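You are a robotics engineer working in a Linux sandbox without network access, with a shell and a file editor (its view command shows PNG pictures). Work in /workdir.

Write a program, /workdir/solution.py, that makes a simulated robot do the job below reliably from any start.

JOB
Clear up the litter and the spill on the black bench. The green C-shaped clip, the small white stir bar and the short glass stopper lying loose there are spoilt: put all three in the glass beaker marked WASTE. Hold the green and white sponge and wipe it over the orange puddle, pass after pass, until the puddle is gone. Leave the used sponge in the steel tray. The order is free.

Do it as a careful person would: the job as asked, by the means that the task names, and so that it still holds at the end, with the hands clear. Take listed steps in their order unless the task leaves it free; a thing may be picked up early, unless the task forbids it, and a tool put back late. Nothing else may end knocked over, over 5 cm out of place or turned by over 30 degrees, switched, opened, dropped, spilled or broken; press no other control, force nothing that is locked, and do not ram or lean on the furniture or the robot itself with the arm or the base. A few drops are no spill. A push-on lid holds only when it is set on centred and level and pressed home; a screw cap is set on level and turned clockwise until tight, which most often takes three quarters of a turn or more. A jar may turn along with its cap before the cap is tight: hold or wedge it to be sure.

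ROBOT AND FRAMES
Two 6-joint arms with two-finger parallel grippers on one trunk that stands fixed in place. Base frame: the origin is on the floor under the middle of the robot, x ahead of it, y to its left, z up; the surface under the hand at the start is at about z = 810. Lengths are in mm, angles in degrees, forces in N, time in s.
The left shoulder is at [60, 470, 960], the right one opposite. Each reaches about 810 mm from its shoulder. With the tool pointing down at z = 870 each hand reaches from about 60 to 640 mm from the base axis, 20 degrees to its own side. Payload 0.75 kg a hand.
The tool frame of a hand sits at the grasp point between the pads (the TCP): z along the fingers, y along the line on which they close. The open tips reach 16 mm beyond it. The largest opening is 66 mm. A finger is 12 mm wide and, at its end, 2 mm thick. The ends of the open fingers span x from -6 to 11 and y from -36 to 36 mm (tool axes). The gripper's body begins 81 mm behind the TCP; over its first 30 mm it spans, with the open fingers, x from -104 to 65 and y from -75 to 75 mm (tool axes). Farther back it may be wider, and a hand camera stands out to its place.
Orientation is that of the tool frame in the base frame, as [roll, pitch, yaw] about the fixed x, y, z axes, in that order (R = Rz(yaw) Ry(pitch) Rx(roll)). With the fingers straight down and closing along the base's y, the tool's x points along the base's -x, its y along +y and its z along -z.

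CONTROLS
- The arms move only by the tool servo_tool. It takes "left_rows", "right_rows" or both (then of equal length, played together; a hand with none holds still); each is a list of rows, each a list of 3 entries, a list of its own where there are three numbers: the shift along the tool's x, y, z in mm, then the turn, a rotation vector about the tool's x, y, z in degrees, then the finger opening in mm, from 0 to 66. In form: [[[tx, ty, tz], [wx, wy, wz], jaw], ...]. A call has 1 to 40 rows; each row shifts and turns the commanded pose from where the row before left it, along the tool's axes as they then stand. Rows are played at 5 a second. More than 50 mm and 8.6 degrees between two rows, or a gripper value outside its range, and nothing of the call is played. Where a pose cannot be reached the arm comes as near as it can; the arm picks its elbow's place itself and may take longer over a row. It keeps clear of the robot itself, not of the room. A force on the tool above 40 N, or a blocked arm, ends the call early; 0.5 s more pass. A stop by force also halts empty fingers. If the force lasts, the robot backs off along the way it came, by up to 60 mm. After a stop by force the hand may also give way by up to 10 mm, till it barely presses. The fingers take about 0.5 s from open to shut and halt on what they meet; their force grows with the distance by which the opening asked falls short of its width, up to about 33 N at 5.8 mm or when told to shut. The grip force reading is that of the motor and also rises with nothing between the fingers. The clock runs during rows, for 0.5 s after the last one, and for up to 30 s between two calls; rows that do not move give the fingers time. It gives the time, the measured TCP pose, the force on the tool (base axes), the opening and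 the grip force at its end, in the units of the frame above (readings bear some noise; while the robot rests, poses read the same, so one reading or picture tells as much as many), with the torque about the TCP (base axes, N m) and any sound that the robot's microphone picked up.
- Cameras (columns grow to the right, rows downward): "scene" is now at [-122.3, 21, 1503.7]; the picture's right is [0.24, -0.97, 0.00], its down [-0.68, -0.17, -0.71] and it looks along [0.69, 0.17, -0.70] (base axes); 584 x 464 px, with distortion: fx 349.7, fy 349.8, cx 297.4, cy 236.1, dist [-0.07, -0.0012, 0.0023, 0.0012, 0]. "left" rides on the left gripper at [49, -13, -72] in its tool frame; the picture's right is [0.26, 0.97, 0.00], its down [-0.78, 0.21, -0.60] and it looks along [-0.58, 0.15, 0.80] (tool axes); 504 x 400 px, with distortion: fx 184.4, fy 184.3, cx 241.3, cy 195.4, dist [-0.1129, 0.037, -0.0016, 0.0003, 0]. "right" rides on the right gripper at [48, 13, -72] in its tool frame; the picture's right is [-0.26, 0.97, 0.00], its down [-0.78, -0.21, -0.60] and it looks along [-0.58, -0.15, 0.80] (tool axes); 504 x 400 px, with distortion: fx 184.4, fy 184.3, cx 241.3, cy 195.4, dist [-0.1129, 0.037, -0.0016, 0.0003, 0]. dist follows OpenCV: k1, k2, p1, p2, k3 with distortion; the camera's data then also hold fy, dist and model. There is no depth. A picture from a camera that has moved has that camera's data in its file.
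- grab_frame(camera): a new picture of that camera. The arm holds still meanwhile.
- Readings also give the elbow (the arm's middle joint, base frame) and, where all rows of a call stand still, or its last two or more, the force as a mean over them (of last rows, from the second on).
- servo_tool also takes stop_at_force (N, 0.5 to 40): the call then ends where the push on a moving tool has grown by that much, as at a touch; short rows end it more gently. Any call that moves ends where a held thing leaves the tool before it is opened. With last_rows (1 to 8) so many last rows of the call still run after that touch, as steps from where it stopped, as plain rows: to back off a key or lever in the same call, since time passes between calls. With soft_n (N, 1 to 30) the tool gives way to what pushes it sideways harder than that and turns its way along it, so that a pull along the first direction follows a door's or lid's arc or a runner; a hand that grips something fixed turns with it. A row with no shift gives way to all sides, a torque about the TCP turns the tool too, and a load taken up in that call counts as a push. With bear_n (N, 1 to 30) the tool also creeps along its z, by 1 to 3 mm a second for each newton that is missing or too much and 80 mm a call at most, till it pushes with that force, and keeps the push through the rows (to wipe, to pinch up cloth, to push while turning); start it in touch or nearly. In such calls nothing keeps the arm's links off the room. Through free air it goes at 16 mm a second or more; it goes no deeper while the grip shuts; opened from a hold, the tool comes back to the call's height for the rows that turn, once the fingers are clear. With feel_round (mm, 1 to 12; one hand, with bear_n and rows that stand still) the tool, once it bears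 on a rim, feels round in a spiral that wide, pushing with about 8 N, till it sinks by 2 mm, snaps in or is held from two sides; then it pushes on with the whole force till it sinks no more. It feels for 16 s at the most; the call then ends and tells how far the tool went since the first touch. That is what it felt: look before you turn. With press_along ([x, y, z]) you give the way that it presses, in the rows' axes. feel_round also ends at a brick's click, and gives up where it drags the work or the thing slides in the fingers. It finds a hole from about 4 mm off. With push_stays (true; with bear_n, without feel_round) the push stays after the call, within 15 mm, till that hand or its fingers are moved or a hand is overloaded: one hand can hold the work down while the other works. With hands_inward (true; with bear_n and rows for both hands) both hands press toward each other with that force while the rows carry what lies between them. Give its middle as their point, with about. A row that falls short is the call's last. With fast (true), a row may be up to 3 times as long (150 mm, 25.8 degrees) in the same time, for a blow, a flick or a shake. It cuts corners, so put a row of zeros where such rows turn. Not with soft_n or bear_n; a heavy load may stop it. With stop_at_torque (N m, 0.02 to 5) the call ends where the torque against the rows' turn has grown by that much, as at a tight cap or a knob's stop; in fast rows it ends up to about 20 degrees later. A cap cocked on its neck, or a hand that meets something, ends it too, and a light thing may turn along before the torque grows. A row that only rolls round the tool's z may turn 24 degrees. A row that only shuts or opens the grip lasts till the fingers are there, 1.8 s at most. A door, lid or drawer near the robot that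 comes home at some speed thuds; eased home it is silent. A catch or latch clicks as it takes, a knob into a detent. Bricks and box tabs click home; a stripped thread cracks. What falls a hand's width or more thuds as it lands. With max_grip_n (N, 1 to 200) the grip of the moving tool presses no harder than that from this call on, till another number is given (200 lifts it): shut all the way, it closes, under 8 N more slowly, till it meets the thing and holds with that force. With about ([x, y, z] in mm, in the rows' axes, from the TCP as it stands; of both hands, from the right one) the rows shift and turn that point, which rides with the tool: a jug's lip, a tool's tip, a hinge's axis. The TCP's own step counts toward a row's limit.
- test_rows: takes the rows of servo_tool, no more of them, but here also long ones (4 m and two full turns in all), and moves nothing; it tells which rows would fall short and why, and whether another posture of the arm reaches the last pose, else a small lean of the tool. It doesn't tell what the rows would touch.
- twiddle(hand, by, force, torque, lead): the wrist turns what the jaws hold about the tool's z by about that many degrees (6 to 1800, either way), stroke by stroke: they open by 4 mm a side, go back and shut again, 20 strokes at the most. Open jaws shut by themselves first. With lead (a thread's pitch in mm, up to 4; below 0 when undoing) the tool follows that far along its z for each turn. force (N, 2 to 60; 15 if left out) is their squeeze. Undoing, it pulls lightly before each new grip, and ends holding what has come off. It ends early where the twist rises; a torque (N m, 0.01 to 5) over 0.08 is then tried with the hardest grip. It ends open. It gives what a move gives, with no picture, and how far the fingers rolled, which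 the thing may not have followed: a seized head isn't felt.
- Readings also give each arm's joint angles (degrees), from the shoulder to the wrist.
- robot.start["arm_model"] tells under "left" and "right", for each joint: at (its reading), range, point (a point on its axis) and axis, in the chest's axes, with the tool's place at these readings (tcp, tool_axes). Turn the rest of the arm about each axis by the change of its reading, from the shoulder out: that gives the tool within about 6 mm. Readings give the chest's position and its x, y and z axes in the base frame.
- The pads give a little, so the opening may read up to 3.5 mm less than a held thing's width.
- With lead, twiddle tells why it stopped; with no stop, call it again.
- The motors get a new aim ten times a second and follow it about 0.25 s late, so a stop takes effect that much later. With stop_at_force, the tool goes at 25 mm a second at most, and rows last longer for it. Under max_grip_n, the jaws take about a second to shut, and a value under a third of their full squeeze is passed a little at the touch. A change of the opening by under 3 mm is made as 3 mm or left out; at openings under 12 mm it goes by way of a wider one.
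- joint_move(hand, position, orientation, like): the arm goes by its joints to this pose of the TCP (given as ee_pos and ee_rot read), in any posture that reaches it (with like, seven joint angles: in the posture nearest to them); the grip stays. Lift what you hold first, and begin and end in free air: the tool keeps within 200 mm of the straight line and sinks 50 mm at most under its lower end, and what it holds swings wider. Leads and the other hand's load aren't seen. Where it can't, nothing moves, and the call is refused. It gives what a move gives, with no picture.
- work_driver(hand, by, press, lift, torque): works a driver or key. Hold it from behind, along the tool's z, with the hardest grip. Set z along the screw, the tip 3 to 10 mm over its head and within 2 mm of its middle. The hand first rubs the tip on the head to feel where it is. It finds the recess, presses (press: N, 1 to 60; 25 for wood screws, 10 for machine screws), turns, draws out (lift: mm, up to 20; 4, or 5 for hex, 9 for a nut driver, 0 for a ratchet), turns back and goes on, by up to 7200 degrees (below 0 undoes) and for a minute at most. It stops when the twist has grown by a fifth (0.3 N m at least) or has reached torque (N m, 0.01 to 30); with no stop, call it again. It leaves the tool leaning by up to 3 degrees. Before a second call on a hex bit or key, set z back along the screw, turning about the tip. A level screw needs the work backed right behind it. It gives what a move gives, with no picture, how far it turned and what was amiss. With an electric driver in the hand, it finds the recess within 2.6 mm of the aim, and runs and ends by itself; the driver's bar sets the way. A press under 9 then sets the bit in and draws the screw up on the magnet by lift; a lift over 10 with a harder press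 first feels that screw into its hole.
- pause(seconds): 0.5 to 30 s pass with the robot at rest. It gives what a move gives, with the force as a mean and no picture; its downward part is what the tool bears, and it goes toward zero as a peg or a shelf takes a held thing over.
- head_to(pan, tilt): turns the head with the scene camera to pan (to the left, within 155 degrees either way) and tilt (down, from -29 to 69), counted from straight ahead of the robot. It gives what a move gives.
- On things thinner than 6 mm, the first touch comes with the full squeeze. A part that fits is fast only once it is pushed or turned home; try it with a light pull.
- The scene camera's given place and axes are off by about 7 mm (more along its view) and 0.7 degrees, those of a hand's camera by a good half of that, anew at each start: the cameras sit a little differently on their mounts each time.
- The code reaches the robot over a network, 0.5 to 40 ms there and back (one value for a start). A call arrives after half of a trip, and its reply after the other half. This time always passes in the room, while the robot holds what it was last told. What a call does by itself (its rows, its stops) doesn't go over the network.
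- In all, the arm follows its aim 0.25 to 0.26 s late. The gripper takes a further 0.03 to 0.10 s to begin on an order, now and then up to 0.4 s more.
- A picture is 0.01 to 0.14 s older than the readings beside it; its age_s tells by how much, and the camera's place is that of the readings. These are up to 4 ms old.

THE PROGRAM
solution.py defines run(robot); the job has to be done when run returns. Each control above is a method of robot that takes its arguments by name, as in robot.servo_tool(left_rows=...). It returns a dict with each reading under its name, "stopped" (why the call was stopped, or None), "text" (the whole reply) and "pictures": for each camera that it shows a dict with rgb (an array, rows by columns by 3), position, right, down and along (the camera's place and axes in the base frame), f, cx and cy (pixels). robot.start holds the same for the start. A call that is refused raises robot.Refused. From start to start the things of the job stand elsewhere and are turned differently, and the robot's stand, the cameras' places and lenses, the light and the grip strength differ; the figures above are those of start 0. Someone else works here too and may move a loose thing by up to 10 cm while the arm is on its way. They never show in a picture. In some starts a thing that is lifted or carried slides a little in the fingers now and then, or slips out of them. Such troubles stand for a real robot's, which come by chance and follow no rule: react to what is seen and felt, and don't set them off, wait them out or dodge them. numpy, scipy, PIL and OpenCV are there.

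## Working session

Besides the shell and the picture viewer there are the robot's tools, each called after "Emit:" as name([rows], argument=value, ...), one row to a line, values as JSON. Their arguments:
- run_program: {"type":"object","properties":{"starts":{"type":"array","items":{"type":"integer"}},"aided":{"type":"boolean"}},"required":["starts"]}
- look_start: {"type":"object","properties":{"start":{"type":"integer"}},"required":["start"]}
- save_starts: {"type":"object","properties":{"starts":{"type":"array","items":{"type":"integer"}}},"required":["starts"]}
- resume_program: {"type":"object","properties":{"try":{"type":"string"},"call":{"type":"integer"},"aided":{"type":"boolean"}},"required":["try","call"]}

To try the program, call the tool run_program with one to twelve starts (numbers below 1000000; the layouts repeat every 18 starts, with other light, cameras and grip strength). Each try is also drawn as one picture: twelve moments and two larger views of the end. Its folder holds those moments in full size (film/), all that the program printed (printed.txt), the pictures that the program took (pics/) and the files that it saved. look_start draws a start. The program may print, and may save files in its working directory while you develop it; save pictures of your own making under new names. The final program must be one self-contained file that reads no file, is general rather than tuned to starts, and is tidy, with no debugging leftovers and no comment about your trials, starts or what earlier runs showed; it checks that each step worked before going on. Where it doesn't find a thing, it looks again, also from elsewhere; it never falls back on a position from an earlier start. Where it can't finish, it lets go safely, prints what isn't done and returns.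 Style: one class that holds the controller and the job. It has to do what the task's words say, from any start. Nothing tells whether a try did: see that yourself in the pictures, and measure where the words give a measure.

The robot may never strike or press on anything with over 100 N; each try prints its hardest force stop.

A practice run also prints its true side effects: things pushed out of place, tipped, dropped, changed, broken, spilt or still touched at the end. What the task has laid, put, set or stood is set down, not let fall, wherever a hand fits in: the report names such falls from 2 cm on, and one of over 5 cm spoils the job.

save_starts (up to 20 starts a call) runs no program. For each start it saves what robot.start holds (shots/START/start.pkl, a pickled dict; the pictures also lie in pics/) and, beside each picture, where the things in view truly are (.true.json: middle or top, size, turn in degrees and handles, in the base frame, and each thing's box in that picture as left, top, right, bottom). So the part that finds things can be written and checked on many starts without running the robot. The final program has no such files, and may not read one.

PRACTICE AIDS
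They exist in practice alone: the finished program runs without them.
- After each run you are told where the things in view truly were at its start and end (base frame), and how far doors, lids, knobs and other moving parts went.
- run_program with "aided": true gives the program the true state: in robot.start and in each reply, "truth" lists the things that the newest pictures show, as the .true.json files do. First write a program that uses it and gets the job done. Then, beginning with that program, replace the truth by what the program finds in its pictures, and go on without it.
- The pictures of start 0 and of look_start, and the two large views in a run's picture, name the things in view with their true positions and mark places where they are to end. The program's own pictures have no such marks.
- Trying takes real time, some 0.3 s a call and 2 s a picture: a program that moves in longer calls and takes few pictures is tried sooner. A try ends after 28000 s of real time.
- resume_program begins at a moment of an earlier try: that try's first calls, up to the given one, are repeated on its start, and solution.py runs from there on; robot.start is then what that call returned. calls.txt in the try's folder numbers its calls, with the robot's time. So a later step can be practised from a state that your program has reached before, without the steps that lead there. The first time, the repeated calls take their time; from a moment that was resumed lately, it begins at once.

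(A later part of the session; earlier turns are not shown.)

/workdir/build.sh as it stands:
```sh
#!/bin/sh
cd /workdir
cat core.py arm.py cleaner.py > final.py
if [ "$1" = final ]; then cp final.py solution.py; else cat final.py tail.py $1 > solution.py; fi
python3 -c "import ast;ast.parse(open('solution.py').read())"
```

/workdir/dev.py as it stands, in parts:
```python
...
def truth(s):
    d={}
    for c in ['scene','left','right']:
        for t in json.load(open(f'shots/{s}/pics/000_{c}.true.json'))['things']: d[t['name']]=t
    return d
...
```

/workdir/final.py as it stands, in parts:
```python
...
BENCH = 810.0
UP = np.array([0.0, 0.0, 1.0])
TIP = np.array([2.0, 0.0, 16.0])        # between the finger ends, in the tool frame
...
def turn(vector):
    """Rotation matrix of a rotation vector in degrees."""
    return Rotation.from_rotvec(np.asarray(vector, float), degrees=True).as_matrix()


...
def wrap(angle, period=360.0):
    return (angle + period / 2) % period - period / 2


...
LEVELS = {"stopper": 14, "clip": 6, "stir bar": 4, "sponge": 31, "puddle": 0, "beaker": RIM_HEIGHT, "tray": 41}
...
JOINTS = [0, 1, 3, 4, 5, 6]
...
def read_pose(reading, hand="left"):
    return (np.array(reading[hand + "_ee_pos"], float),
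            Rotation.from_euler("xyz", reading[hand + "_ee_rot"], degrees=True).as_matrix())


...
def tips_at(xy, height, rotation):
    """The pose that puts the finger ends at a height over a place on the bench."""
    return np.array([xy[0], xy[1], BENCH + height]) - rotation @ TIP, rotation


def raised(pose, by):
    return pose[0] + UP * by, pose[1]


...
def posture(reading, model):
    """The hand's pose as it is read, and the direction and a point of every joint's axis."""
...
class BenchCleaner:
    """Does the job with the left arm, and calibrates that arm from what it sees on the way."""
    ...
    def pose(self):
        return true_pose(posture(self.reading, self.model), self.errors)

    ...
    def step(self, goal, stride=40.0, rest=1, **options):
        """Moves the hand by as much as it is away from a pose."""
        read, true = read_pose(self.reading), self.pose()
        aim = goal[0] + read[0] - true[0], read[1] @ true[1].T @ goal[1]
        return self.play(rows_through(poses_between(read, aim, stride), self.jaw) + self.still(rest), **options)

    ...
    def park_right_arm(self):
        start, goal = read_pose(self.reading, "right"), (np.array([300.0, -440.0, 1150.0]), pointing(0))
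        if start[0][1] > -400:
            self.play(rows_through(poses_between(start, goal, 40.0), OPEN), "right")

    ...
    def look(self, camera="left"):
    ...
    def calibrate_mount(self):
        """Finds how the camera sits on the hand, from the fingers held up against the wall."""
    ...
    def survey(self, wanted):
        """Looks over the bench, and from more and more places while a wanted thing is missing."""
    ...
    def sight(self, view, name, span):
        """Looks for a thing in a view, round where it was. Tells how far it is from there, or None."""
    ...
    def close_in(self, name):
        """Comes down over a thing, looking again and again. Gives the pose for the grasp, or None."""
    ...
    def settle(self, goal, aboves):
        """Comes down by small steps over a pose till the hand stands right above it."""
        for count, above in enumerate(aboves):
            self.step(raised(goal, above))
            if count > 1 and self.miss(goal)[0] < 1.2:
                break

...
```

```bash
cd /workdir && cat > x4.py <<'E'
def _work(self):
    self.park_right_arm(); self.reading = self.robot.head_to(pan=12, tilt=50)
    self.calibrate_mount(); self.survey(list(LEVELS))
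    goal = self.close_in('sponge'); R = goal[1]; rec = []
    for k, e in enumerate([0, 1, -1, 2, -2, 3, -3, 4.5, -4.5, 0]):
        if k:
            self.step(tips_at(self.things['sponge'].xy, 60, R)); self.step(tips_at(self.things['sponge'].xy, 46, R))
            y0 = self.things['sponge'].yaw
            if self.sight(self.look(), 'sponge', 90) is None: print('lost'); break
            R = turn(UP * wrap(self.things['sponge'].yaw - y0, 180)) @ R
        g = tips_at(self.things['sponge'].xy + e * R[:2, 1], 32, R)
        self.settle(g, (10, 8, 6, 5, 4.5, 4))
        out = []
        for d in (0, -4, -9):
            self.step(raised(g, d)); p, Q = self.pose(); t = self.robot.truth['sponge']
            out.append('[e%.1f z%.0f top%.0f f%.1f]' % ((p + Q @ TIP - np.r_[self.things['sponge'].xy, 0]) @ R[:, 1], (p + Q @ TIP)[2] - BENCH, t['top_z'] - 842, self.reading['left_finger_force']))
        v = self.look(); rec.append((e, v.rgb, v.free, v.position, v.axes, v.focal, v.centre, v.dist, self.pose(), t))
        self.step(raised(self.pose(), 42)); t = self.robot.truth['sponge']
        print(e, ' '.join(out), 'after', t['top_z'] - 842)
    _pk.dump(rec, open('rec.pkl', 'wb'))
BenchCleaner.work = _work
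E
./build.sh x4.py
```

```text
(no output)
```

Emit:
run_program(starts=[17,7,13], aided=true)

```text
start 17: the program ran to its end; ended at 117 s after 117 calls; force stops 0; side effects: sponge is still touched; sponge was laid on the spill, not wiped over it; picture: runs/014_start17/film.png
truly, at the start (base frame, mm): joint clip middle [267.0, 120.0, 816.0], turned 157.0 degrees; waste beaker middle [485.0, 392.0, 863.0], turned -98.0 degrees; stir bar middle [426.0, 35.0, 814.0], turned -133.0 degrees; glass stopper middle [277.0, 52.0, 828.0], turned 98.0 degrees; sponge middle [288.0, 400.0, 826.0]; steel tray top [305.0, -100.0, 813.0], turned -90.0 degrees; drying frame middle [520.0, -672.0, 928.0], turned -90.0 degrees; record sheet middle [525.0, 575.0, 810.0], its own corners [[382.0, 688.0, 810.0], [371.0, 478.0, 810.0], [668.0, 462.0, 810.0], [679.0, 672.0, 810.0]], 100% lying open; crystallising dish middle [765.0, 518.0, 1156.0], turned -153.0 degrees; wide-mouth bottle middle [740.0, 410.0, 917.0], turned -130.0 degrees; dropping bottle middle [793.0, 598.0, 1182.0], turned -139.0 degrees
truly, at the end (base frame, mm): joint clip middle [267.0, 120.0, 816.0], turned 157.0 degrees; waste beaker middle [485.0, 392.0, 863.0], turned -98.0 degrees; stir bar middle [426.0, 35.0, 814.0], turned -133.0 degrees; glass stopper middle [277.0, 52.0, 828.0], turned 98.0 degrees; sponge middle [256.0, 425.0, 848.0]; steel tray top [305.0, -100.0, 813.0], turned -90.0 degrees; record sheet middle [525.0, 575.0, 810.0], its own corners [[382.0, 688.0, 810.0], [371.0, 478.0, 810.0], [668.0, 462.0, 810.0], [679.0, 672.0, 810.0]], 100% lying open; drying frame middle [520.0, -672.0, 928.0], turned -90.0 degrees; calculator 0 key middle [521.0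, 123.0, 826.0], slid to -0.0 (shut 0.0, open 2.0); calculator 1 key middle [545.0, 120.0, 828.0], slid to -0.0 (shut 0.0, open 2.0); calculator point key middle [517.0, 94.0, 826.0], slid to -0.0 (shut 0.0, open 2.0); calculator 4 key middle [568.0, 117.0, 830.0], slid to -0.0 (shut 0.0, open 2.0); calculator 2 key middle [540.0, 91.0, 828.0], slid to -0.0 (shut 0.0, open 2.0); calculator equals key middle [513.0, 65.0, 826.0], slid to -0.0 (shut 0.0, open 2.0)
truly, parts that move: calculator 0 key slides from 0 (shut) to 2 (open) mm: -0 at the start, -0 to -0 on the way, -0 at the end; calculator 1 key slides from 0 (shut) to 2 (open) mm: -0 at the start, -0 to -0 on the way, -0 at the end; calculator point key slides from 0 (shut) to 2 (open) mm: -0 at the start, -0 to -0 on the way, -0 at the end; calculator 4 key slides from 0 (shut) to 2 (open) mm: -0 at the start, -0 to -0 on the way, -0 at the end; calculator 2 key slides from 0 (shut) to 2 (open) mm: -0 at the start, -0 to -0 on the way, -0 at the end; calculator 7 key slides from 0 (shut) to 2 (open) mm: -0 at the start, -0 to -0 on the way, -0 at the end; calculator equals key slides from 0 (shut) to 2 (open) mm: -0 at the start, -0 to -0 on the way, -0 at the end; calculator 5 key slides from 0 (shut) to 2 (open) mm: -0 at the start, -0 to -0 on the way, -0 at the end
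0 [e-0.8 z32 top0 f0.1] [e0.5 z27 top0 f0.1] [e-0.3 z23 top0 f0.1] after 0.0
1 [e2.2 z33 top0 f0.1] [e0.8 z28 top2 f0.1] [e-0.7 z23 top6 f0.0] after 0.0
-1 [e-0.9 z32 top0 f0.1] [e-0.5 z28 top0 f0.1] [e-0.7 z23 top0 f0.1] after 0.0
2 [e2.0 z33 top0 f0.1] [e2.4 z27 top0 f0.1] [e1.9 z23 top2 f0.0] after 0.0
-2 [e-1.0 z32 top0 f0.1] [e-1.7 z28 top0 f0.1] [e-1.6 z23 top0 f0.1] after 0.0
3 [e3.2 z33 top0 f0.0] [e2.5 z29 top1 f0.0] [e3.4 z22 top2 f0.1] after 0.0
-3 [e-3.0 z32 top0 f0.0] [e-2.8 z28 top1 f0.1] [e-2.6 z23 top2 f0.1] after 0.0
4.5 [e5.4 z33 top0 f0.0] [e3.6 z28 top4 f0.0] [e5.0 z23 top3 f0.1] after 32.0
lost
Not done: the stopper is not known to be in the beaker; the clip is not known to be in the beaker; the stir bar is not known to be in the beaker; the puddle is not wiped up; the sponge is not in the tray

start 7: the program ran to its end; ended at 125 s after 135 calls; force stops 0; side effects: sponge was laid on the spill, not wiped over it; picture: runs/014_start7/film.png
truly, at the start (base frame, mm): joint clip middle [253.0, 229.0, 816.0], turned 1.0 degrees; waste beaker middle [497.0, 290.0, 863.0], turned 85.0 degrees; stir bar middle [307.0, 174.0, 814.0], turned 3.0 degrees; glass stopper middle [308.0, 2.0, 828.0], turned 132.0 degrees; sponge middle [301.0, 345.0, 826.0]; steel tray top [305.0, -150.0, 813.0], turned -90.0 degrees; drying frame middle [520.0, -722.0, 928.0], turned -90.0 degrees; calculator 0 key middle [521.0, 73.0, 826.0], slid to -0.0 (shut 0.0, open 2.0)
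truly, at the end (base frame, mm): joint clip middle [253.0, 229.0, 816.0], turned 1.0 degrees; waste beaker middle [497.0, 290.0, 863.0], turned 85.0 degrees; stir bar middle [307.0, 174.0, 814.0], turned 3.0 degrees; glass stopper middle [308.0, 2.0, 828.0], turned 132.0 degrees; sponge middle [266.0, 349.0, 826.0]; steel tray top [305.0, -150.0, 813.0], turned -90.0 degrees; record sheet middle [525.0, 525.0, 810.0], its own corners [[382.0, 638.0, 810.0], [371.0, 428.0, 810.0], [668.0, 412.0, 810.0], [679.0, 622.0, 810.0]], 100% lying open; drying frame middle [520.0, -722.0, 928.0], turned -90.0 degrees; calculator 0 key middle [521.0, 73.0, 826.0], slid to -0.0 (shut 0.0, open 2.0); calculator 1 key middle [545.0, 70.0, 828.0], slid to -0.0 (shut 0.0, open 2.0); calculator point key middle [517.0, 44.0, 826.0], slid to -0.0 (shut 0.0, open 2.0); calculator 2 key middle [540.0, 41.0, 828.0], slid to -0.0 (shut 0.0, open 2.0); calculator 4 key middle [568.0, 67.0, 830.0], slid to -0.0 (shut 0.0, open 2.0); calculator equals key middle [513.0, 15.0, 826.0], slid to -0.0 (shut 0.0, open 2.0); calculator 5 key middle [564.0, 38.0, 830.0], slid to -0.0 (shut 0.0, open 2.0); calculator 3 key middle [536.0, 12.0, 828.0], slid to -0.0 (shut 0.0, open 2.0)
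truly, parts that move: calculator 0 key slides from 0 (shut) to 2 (open) mm: -0 at the start, -0 to -0 on the way, -0 at the end; calculator 1 key slides from 0 (shut) to 2 (open) mm: -0 at the start, -0 to -0 on the way, -0 at the end; calculator point key slides from 0 (shut) to 2 (open) mm: -0 at the start, -0 to -0 on the way, -0 at the end; calculator 4 key slides from 0 (shut) to 2 (open) mm: -0 at the start, -0 to -0 on the way, -0 at the end; calculator 2 key slides from 0 (shut) to 2 (open) mm: -0 at the start, -0 to -0 on the way, -0 at the end; calculator 7 key slides from 0 (shut) to 2 (open) mm: -0 at the start, -0 to -0 on the way, -0 at the end; calculator 5 key slides from 0 (shut) to 2 (open) mm: -0 at the start, -0 to -0 on the way, -0 at the end; calculator equals key slides from 0 (shut) to 2 (open) mm: -0 at the start, -0 to -0 on the way, -0 at the end
0 [e-0.4 z33 top2 f0.0] [e1.0 z27 top4 f0.1] [e0.5 z25 top4 f0.0] after 0.0
1 [e2.1 z33 top0 f0.1] [e0.0 z29 top3 f0.0] [e0.1 z23 top5 f0.0] after 0.0
-1 [e-2.4 z33 top0 f0.1] [e-0.3 z27 top2 f0.1] [e0.6 z24 top3 f0.0] after 0.0
2 [e2.6 z33 top0 f0.0] [e2.5 z28 top1 f0.1] [e2.1 z24 top3 f0.1] after 0.0
-2 [e-0.9 z34 top0 f0.2] [e-2.1 z29 top0 f0.1] [e-5.0 z25 top0 f0.0] after 0.0
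3 [e4.5 z32 top0 f0.1] [e4.4 z28 top2 f0.1] [e2.4 z23 top7 f0.0] after 0.0
-3 [e-3.0 z32 top0 f0.0] [e-4.0 z29 top0 f0.0] [e-2.0 z23 top1 f0.0] after 0.0
4.5 [e6.4 z34 top0 f0.0] [e4.8 z28 top3 f0.1] [e5.1 z24 top6 f0.1] after 0.0
-4.5 [e-5.0 z34 top0 f0.0] [e-2.9 z29 top4 f0.0] [e-5.2 z24 top2 f0.0] after 0.0
0 [e0.4 z32 top0 f0.0] [e1.2 z28 top0 f0.0] [e1.1 z22 top0 f0.0] after 0.0
Not done: the stopper is not known to be in the beaker; the clip is not known to be in the beaker; the stir bar is not known to be in the beaker; the puddle is not wiped up; the sponge is not in the tray

start 13: the program ran to its end; ended at 36 s after 20 calls; force stops 0; side effects: sponge was laid on the spill, not wiped over it; picture: runs/014_start13/film.png
truly, at the start (base frame, mm): joint clip middle [315.0, 107.0, 816.0], turned 94.0 degrees; waste beaker middle [494.0, 256.0, 863.0], turned 99.0 degrees; stir bar middle [405.0, 79.0, 814.0], turned 168.0 degrees; glass stopper middle [259.0, 77.0, 828.0], turned 91.0 degrees; sponge middle [294.0, 209.0, 826.0]; steel tray top [305.0, -150.0, 813.0], turned -90.0 degrees; steel tray middle [305.0, -150.0, 831.0], turned -90.0 degrees; record sheet middle [525.0, 525.0, 810.0], its own corners [[382.0, 638.0, 810.0], [371.0, 428.0, 810.0], [668.0, 412.0, 810.0], [679.0, 622.0, 810.0]], 100% lying open; calculator plus key middle [509.0, -14.0, 826.0], slid to -0.0 (shut 0.0, open 2.0); calculator equals key middle [513.0, 15.0, 826.0], slid to -0.0 (shut 0.0, open 2.0); calculator point key middle [517.0, 44.0, 826.0], slid to -0.0 (shut 0.0, open 2.0); calculator minus key middle [532.0, -17.0, 828.0], slid to -0.0 (shut 0.0, open 2.0); crystallising dish middle [765.0, 467.0, 1156.0], turned -153.0 degrees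; calculator 3 key middle [536.0, 12.0, 828.0], slid to -0.0 (shut 0.0, open 2.0); calculator 0 key middle [521.0, 73.0, 826.0], slid to -0.0 (shut 0.0, open 2.0); calculator 2 key middle [540.0, 41.0, 828.0], slid to -0.0 (shut 0.0, open 2.0)
truly, at the end (base frame, mm): joint clip middle [315.0, 107.0, 816.0], turned 94.0 degrees; waste beaker middle [494.0, 256.0, 863.0], turned 99.0 degrees; stir bar middle [405.0, 79.0, 814.0], turned 168.0 degrees; glass stopper middle [259.0, 77.0, 828.0], turned 91.0 degrees; sponge middle [294.0, 209.0, 826.0]; steel tray top [305.0, -150.0, 813.0], turned -90.0 degrees; calculator 0 key middle [521.0, 73.0, 826.0], slid to -0.0 (shut 0.0, open 2.0); calculator point key middle [517.0, 44.0, 826.0], slid to -0.0 (shut 0.0, open 2.0); calculator 1 key middle [545.0, 70.0, 828.0], slid to -0.0 (shut 0.0, open 2.0); calculator equals key middle [513.0, 15.0, 826.0], slid to -0.0 (shut 0.0, open 2.0); calculator 2 key middle [540.0, 41.0, 828.0], slid to -0.0 (shut 0.0, open 2.0); calculator 4 key middle [568.0, 67.0, 830.0], slid to -0.0 (shut 0.0, open 2.0); calculator plus key middle [509.0, -14.0, 826.0], slid to -0.0 (shut 0.0, open 2.0); calculator 3 key middle [536.0, 12.0, 828.0], slid to -0.0 (shut 0.0, open 2.0); calculator 5 key middle [564.0, 38.0, 830.0], slid to -0.0 (shut 0.0, open 2.0); calculator 7 key middle [591.0, 63.0, 832.0], slid to -0.0 (shut 0.0, open 2.0)
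truly, parts that move: calculator plus key slides from 0 (shut) to 2 (open) mm: -0 at the start, -0 to -0 on the way, -0 at the end; calculator equals key slides from 0 (shut) to 2 (open) mm: -0 at the start, -0 to -0 on the way, -0 at the end; calculator point key slides from 0 (shut) to 2 (open) mm: -0 at the start, -0 to -0 on the way, -0 at the end; calculator minus key slides from 0 (shut) to 2 (open) mm: -0 at the start, -0 to -0 on the way, -0 at the end; calculator 3 key slides from 0 (shut) to 2 (open) mm: -0 at the start, -0 to -0 on the way, -0 at the end; calculator 0 key slides from 0 (shut) to 2 (open) mm: -0 at the start, -0 to -0 on the way, -0 at the end; calculator 2 key slides from 0 (shut) to 2 (open) mm: -0 at the start, -0 to -0 on the way, -0 at the end; calculator 1 key slides from 0 (shut) to 2 (open) mm: -0 at the start, -0 to -0 on the way, -0 at the end
Traceback (most recent call last):
  File "solution.py", line 1197, in run
    try: _run(spy)
         ~~~~^^^^^
  File "solution.py", line 1137, in run
    BenchCleaner(robot).run()
    ~~~~~~~~~~~~~~~~~~~~~~~^^
  File "solution.py", line 1126, in run
    self.work()
    ~~~~~~~~~^^
  File "solution.py", line 1208, in _work
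    goal = self.close_in('sponge'); R = goal[1]; rec = []
                                        ~~~~^^^
TypeError: 'NoneType' object is not subscriptable
```

```bash
cd /workdir && cat > wander.py <<'E'
import pickle,glob,sys,numpy as np
from final import *
np.set_printoptions(suppress=True,linewidth=220,precision=2)
def jac(st):
    p,R,ax,pts=st;tip=p+R@TIP
    return np.vstack([np.cross(ax,tip-pts).T*np.pi/180,ax.T])
for r in ['runs/014_start7','runs/014_start17']:
    L=pickle.load(open(r+'/log.pkl','rb'));model=L[0][2]['arm_model']['left'];prev=L[0][2]
    print(r)
    for n,(name,k,c) in enumerate(L):
        if name!='servo_tool' or 'left_rows' not in k: continue
        p,R=read_pose(prev);P,Q=p.copy(),R.copy()
        for t,w,j in k['left_rows']: P=P+Q@t;Q=Q@turn(w)
        d=np.r_[P+Q@TIP-p-R@TIP,Rotation.from_matrix(Q@R.T).as_rotvec(degrees=True)]
        p2,R2=read_pose(c);got=p2+R2@TIP-p-R@TIP
        dq=np.linalg.solve(jac(posture(prev,model)),d)
        gq=(np.array(c['left_joint angles'])-prev['left_joint angles'])[JOINTS]
        if 38<n<66 and np.linalg.norm(d[:3])<25: print(n,'cmd',d[:3],'got',got,'| dq',dq,'got',gq)
        prev=c
    print(prev['left_joint angles'])
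E
python3 wander.py
```

```text
runs/014_start7
39 cmd [-0.19  1.1  -6.14] got [-0.04 -0.49 -6.16] | dq [ -0.05   1.63   0.35 -13.61  -0.89  13.61] got [ -0.2   1.9   0.1 -11.   -1.1  10.9]
42 cmd [ 9.15 -0.6   7.09] got [ 7.39 -0.32  6.44] | dq [-0.57 -0.56 -0.17 -3.51 -1.64  3.23] got [-0.9 -0.6 -0.2 -1.  -1.4  0.1]
43 cmd [  1.55  -0.55 -13.3 ] got [ 8.72 -2.45 -1.14] | dq [ 0.64  3.26  1.39 -9.09 -4.47 10.2 ] got [  0.4   1.6   0.7 -13.9  -4.1  15.1]
45 cmd [-11.71   2.52 -16.16] got [-13.2    0.78 -18.05] | dq [ -3.92   1.16   1.95  23.16  -4.48 -31.39] got [ -3.5   2.1   1.9  32.   -3.4 -40.5]
46 cmd [ 1.32  3.13 -0.76] got [ 1.39  3.24 -0.21] | dq [-0.72  0.11  0.18 -0.09 -0.37 -0.19] got [-1.1  0.   0.   2.8 -0.1 -3.2]
47 cmd [-0.03  0.08 -2.62] got [ 1.35  1.86 -2.25] | dq [ 0.33  0.65  0.34 -2.82 -1.15  2.98] got [-0.1  0.6  0.4 -3.2 -1.3  3.4]
48 cmd [-1.48 -2.19 -1.29] got [-2.07 -2.14 -1.64] | dq [ 0.54  0.33 -0.05  0.22  0.01 -0.22] got [ 1.1  0.3  0.  -5.2  0.1  5.6]
49 cmd [ 0.56 -0.29 -4.59] got [ 0.51 -1.98 -3.76] | dq [-0.58  1.36  0.35  4.29 -1.91 -4.67] got [-0.3  1.3  0.3  6.9 -2.  -7.5]
50 cmd [-0.16  1.65 -4.93] got [ 0.93  1.64 -5.64] | dq [-0.26  1.22  0.36 -0.37 -1.32  0.6 ] got [-0.6  1.6  0.3  4.3 -1.5 -4.3]
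51 cmd [-1.22 -0.13 -4.35] got [-0.68  1.13 -3.7 ] | dq [ 0.36  1.05  0.52 -2.29 -1.62  2.54] got [-0.1  0.9  0.5  1.6 -1.5 -1.5]
54 cmd [8.08 0.73 5.64] got [7.45 1.57 4.77] | dq [-0.91 -0.39 -0.22 -0.37 -1.4  -0.97] got [-0.6 -0.1 -0.5 -2.2 -0.7  0.7]
55 cmd [  0.6   -1.14 -13.01] got [ 6.44 -4.73 -1.77] | dq [-0.19  3.    1.57  0.72 -5.14 -0.36] got [-0.2  1.5  0.8  1.9 -5.2 -2. ]
57 cmd [ -9.84   3.56 -15.22] got [ -8.3    4.39 -13.61] | dq [  3.43   1.68   1.81 -23.42  -1.47  29.44] got [  2.8   1.7   1.6 -22.7  -0.6  29.1]
58 cmd [-1.68 -2.07 -3.32] got [-2.34 -1.66 -3.55] | dq [ 0.3   0.8   0.18  0.21 -0.79 -0.65] got [ 0.2  0.7  0.3  1.4 -0.8 -2. ]
59 cmd [ 0.53 -0.45 -1.83] got [ 0.57 -0.4  -2.61] | dq [ 0.04  0.63  0.12 -2.24 -0.79  2.38] got [ 0.   0.9  0.  -2.1 -0.7  2.2]
60 cmd [-0.19 -0.26 -5.27] got [ 0.94 -0.84 -4.58] | dq [ 0.08  1.4   0.6  -6.56 -2.    6.69] got [ 0.   1.5  0.3 -7.6 -1.8  7.7]
61 cmd [-1.59  0.01 -4.8 ] got [-1.31 -0.28 -4.49] | dq [ 0.08  1.06  0.6  -7.04 -1.43  7.06] got [ 0.1  1.   0.6 -8.2 -1.5  8.1]
62 cmd [-0.75 -0.17 -5.44] got [-0.29 -1.32 -4.39] | dq [  0.18   1.5    0.35 -13.99  -1.2   14.42] got [  0.5   1.4   0.3 -22.1  -1.   22.9]
65 cmd [ 8.5  -1.79  7.1 ] got [ 8.22 -0.62  6.88] | dq [-0.05 -0.32 -0.65 -3.27 -0.83  3.47] got [-0.4 -0.3 -0.8 -2.3 -0.3  2.6]
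[30.7, -29.7, 0.0, 161.1, 1.3, 17.6, -6.2]
runs/014_start17
39 cmd [  0.23  -0.11 -14.71] got [ 8.52  0.55 -6.06] | dq [ 0.09  2.14  1.58  1.16 -3.73 -1.92] got [ 0.   0.8  0.8  1.1 -4.  -1.6]
41 cmd [-13.1   12.5  -12.39] got [-13.26  11.13 -12.53] | dq [-3.21  0.83  2.12  0.48  0.31 -3.29] got [-3.1  1.   2.2  0.8  0.  -4. ]
42 cmd [ 0.2   1.76 -2.3 ] got [-1.28  1.21 -2.83] | dq [-0.04  0.46  0.02 -0.46 -0.43  0.65] got [ 0.   0.6  0.1 -0.5 -0.2  0.5]
43 cmd [ 1.45  0.51 -1.53] got [ 2.42  0.96 -1.61] | dq [-0.08  0.23  0.18  0.27 -0.81 -0.25] got [ 0.   0.4  0.   0.1 -0.9  0. ]
44 cmd [-0.99 -0.33 -5.88] got [ 0.16 -0.32 -5.29] | dq [-0.06  0.91  0.7   0.84 -1.42 -1.16] got [ 0.   0.9  0.5  0.7 -1.4 -0.8]
45 cmd [-1.16  0.23 -4.6 ] got [-1.4   0.33 -4.6 ] | dq [-0.07  0.81  0.42  0.42 -0.88 -0.84] got [ 0.   0.6  0.7  0.5 -1.2 -0.7]
46 cmd [ 0.21  0.09 -5.01] got [-1.44  0.16 -5.6 ] | dq [-0.07  1.19  0.16  0.57 -0.95 -1.07] got [-0.2  1.4  0.1  0.4 -0.5 -1.3]
49 cmd [ 6.56 -2.    3.95] got [ 5.93 -1.43  3.72] | dq [ 0.26 -0.9  -0.05  0.78 -1.21 -0.31] got [ 0.3 -0.8 -0.1  0.5 -0.9  0.2]
50 cmd [  0.62  -0.4  -13.52] got [ 8.64 -1.72 -3.63] | dq [-0.04  2.1   1.44  1.35 -3.51 -2.17] got [ 0.   0.7  0.6  1.8 -3.6 -2.4]
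52 cmd [-12.93   2.28 -13.63] got [-13.02   2.53 -14.46] | dq [-0.25  1.09  2.1  -0.2  -0.93  0.15] got [-0.2  1.2  2.2 -0.1 -1.3  0. ]
53 cmd [ 0.09 -0.22 -1.49] got [ 0.28 -0.1  -1.4 ] | dq [ 0.07  0.32  0.08  0.13 -0.35 -0.02] got [ 0.   0.4  0.   0.1 -0.2  0. ]
54 cmd [-0.19 -0.08 -2.11] got [-0.8  0.  -2.1] | dq [ 0.04  0.35  0.22  0.2  -0.53 -0.34] got [ 0.   0.2  0.4  0.2 -0.6 -0.4]
55 cmd [ 0.6   0.01 -6.01] got [ 0.7  0.1 -5.8] | dq [ 0.04  1.24  0.4   0.61 -1.52 -0.92] got [ 0.   1.2  0.3  0.7 -1.4 -0.9]
56 cmd [-0.1   0.14 -4.25] got [ 0.4  0.  -4.1] | dq [ 0.07  0.77  0.37  0.36 -1.11 -0.45] got [ 0.   0.9  0.3  0.5 -1.1 -0.7]
57 cmd [-0.52  0.33 -5.16] got [-0.28 -0.02 -5.51] | dq [ 0.06  0.91  0.48  0.42 -1.31 -0.66] got [ 0.3  1.   0.5  0.3 -1.5 -0.5]
60 cmd [ 7.99 -1.09  3.69] got [ 5.87 -1.01  4.03] | dq [-0.19 -0.36 -0.43  1.   -0.97 -1.04] got [-0.1 -0.5 -0.3  0.7 -0.5 -0.7]
61 cmd [  2.11   0.12 -14.14] got [11.15  0.5  -5.56] | dq [-0.1   2.51  1.26  1.32 -3.74 -2.18] got [-0.1  1.5  0.1  1.4 -3.7 -2.2]
63 cmd [-13.43   0.51 -12.34] got [-13.08   0.55 -11.72] | dq [-0.07  0.44  2.52  0.32 -1.29  1.13] got [-0.3  0.5  2.5  0.7 -1.2  0.4]
64 cmd [-0.34  0.1  -2.88] got [-0.06 -0.05 -3.12] | dq [ 0.34  0.43  0.25 -0.23 -0.78  0.5 ] got [ 0.4  0.4  0.3 -0.2 -1.1  0.7]
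65 cmd [-0.29  0.18 -1.75] got [-1.03  0.29 -2.41] | dq [-0.22  0.47  0.05  0.32 -0.14 -0.73] got [ 0.   0.5  0.1  0.  -0.2 -0.1]
[-5.0, -20.8, 0.0, 151.0, 23.1, 48.0, -104.5]
```

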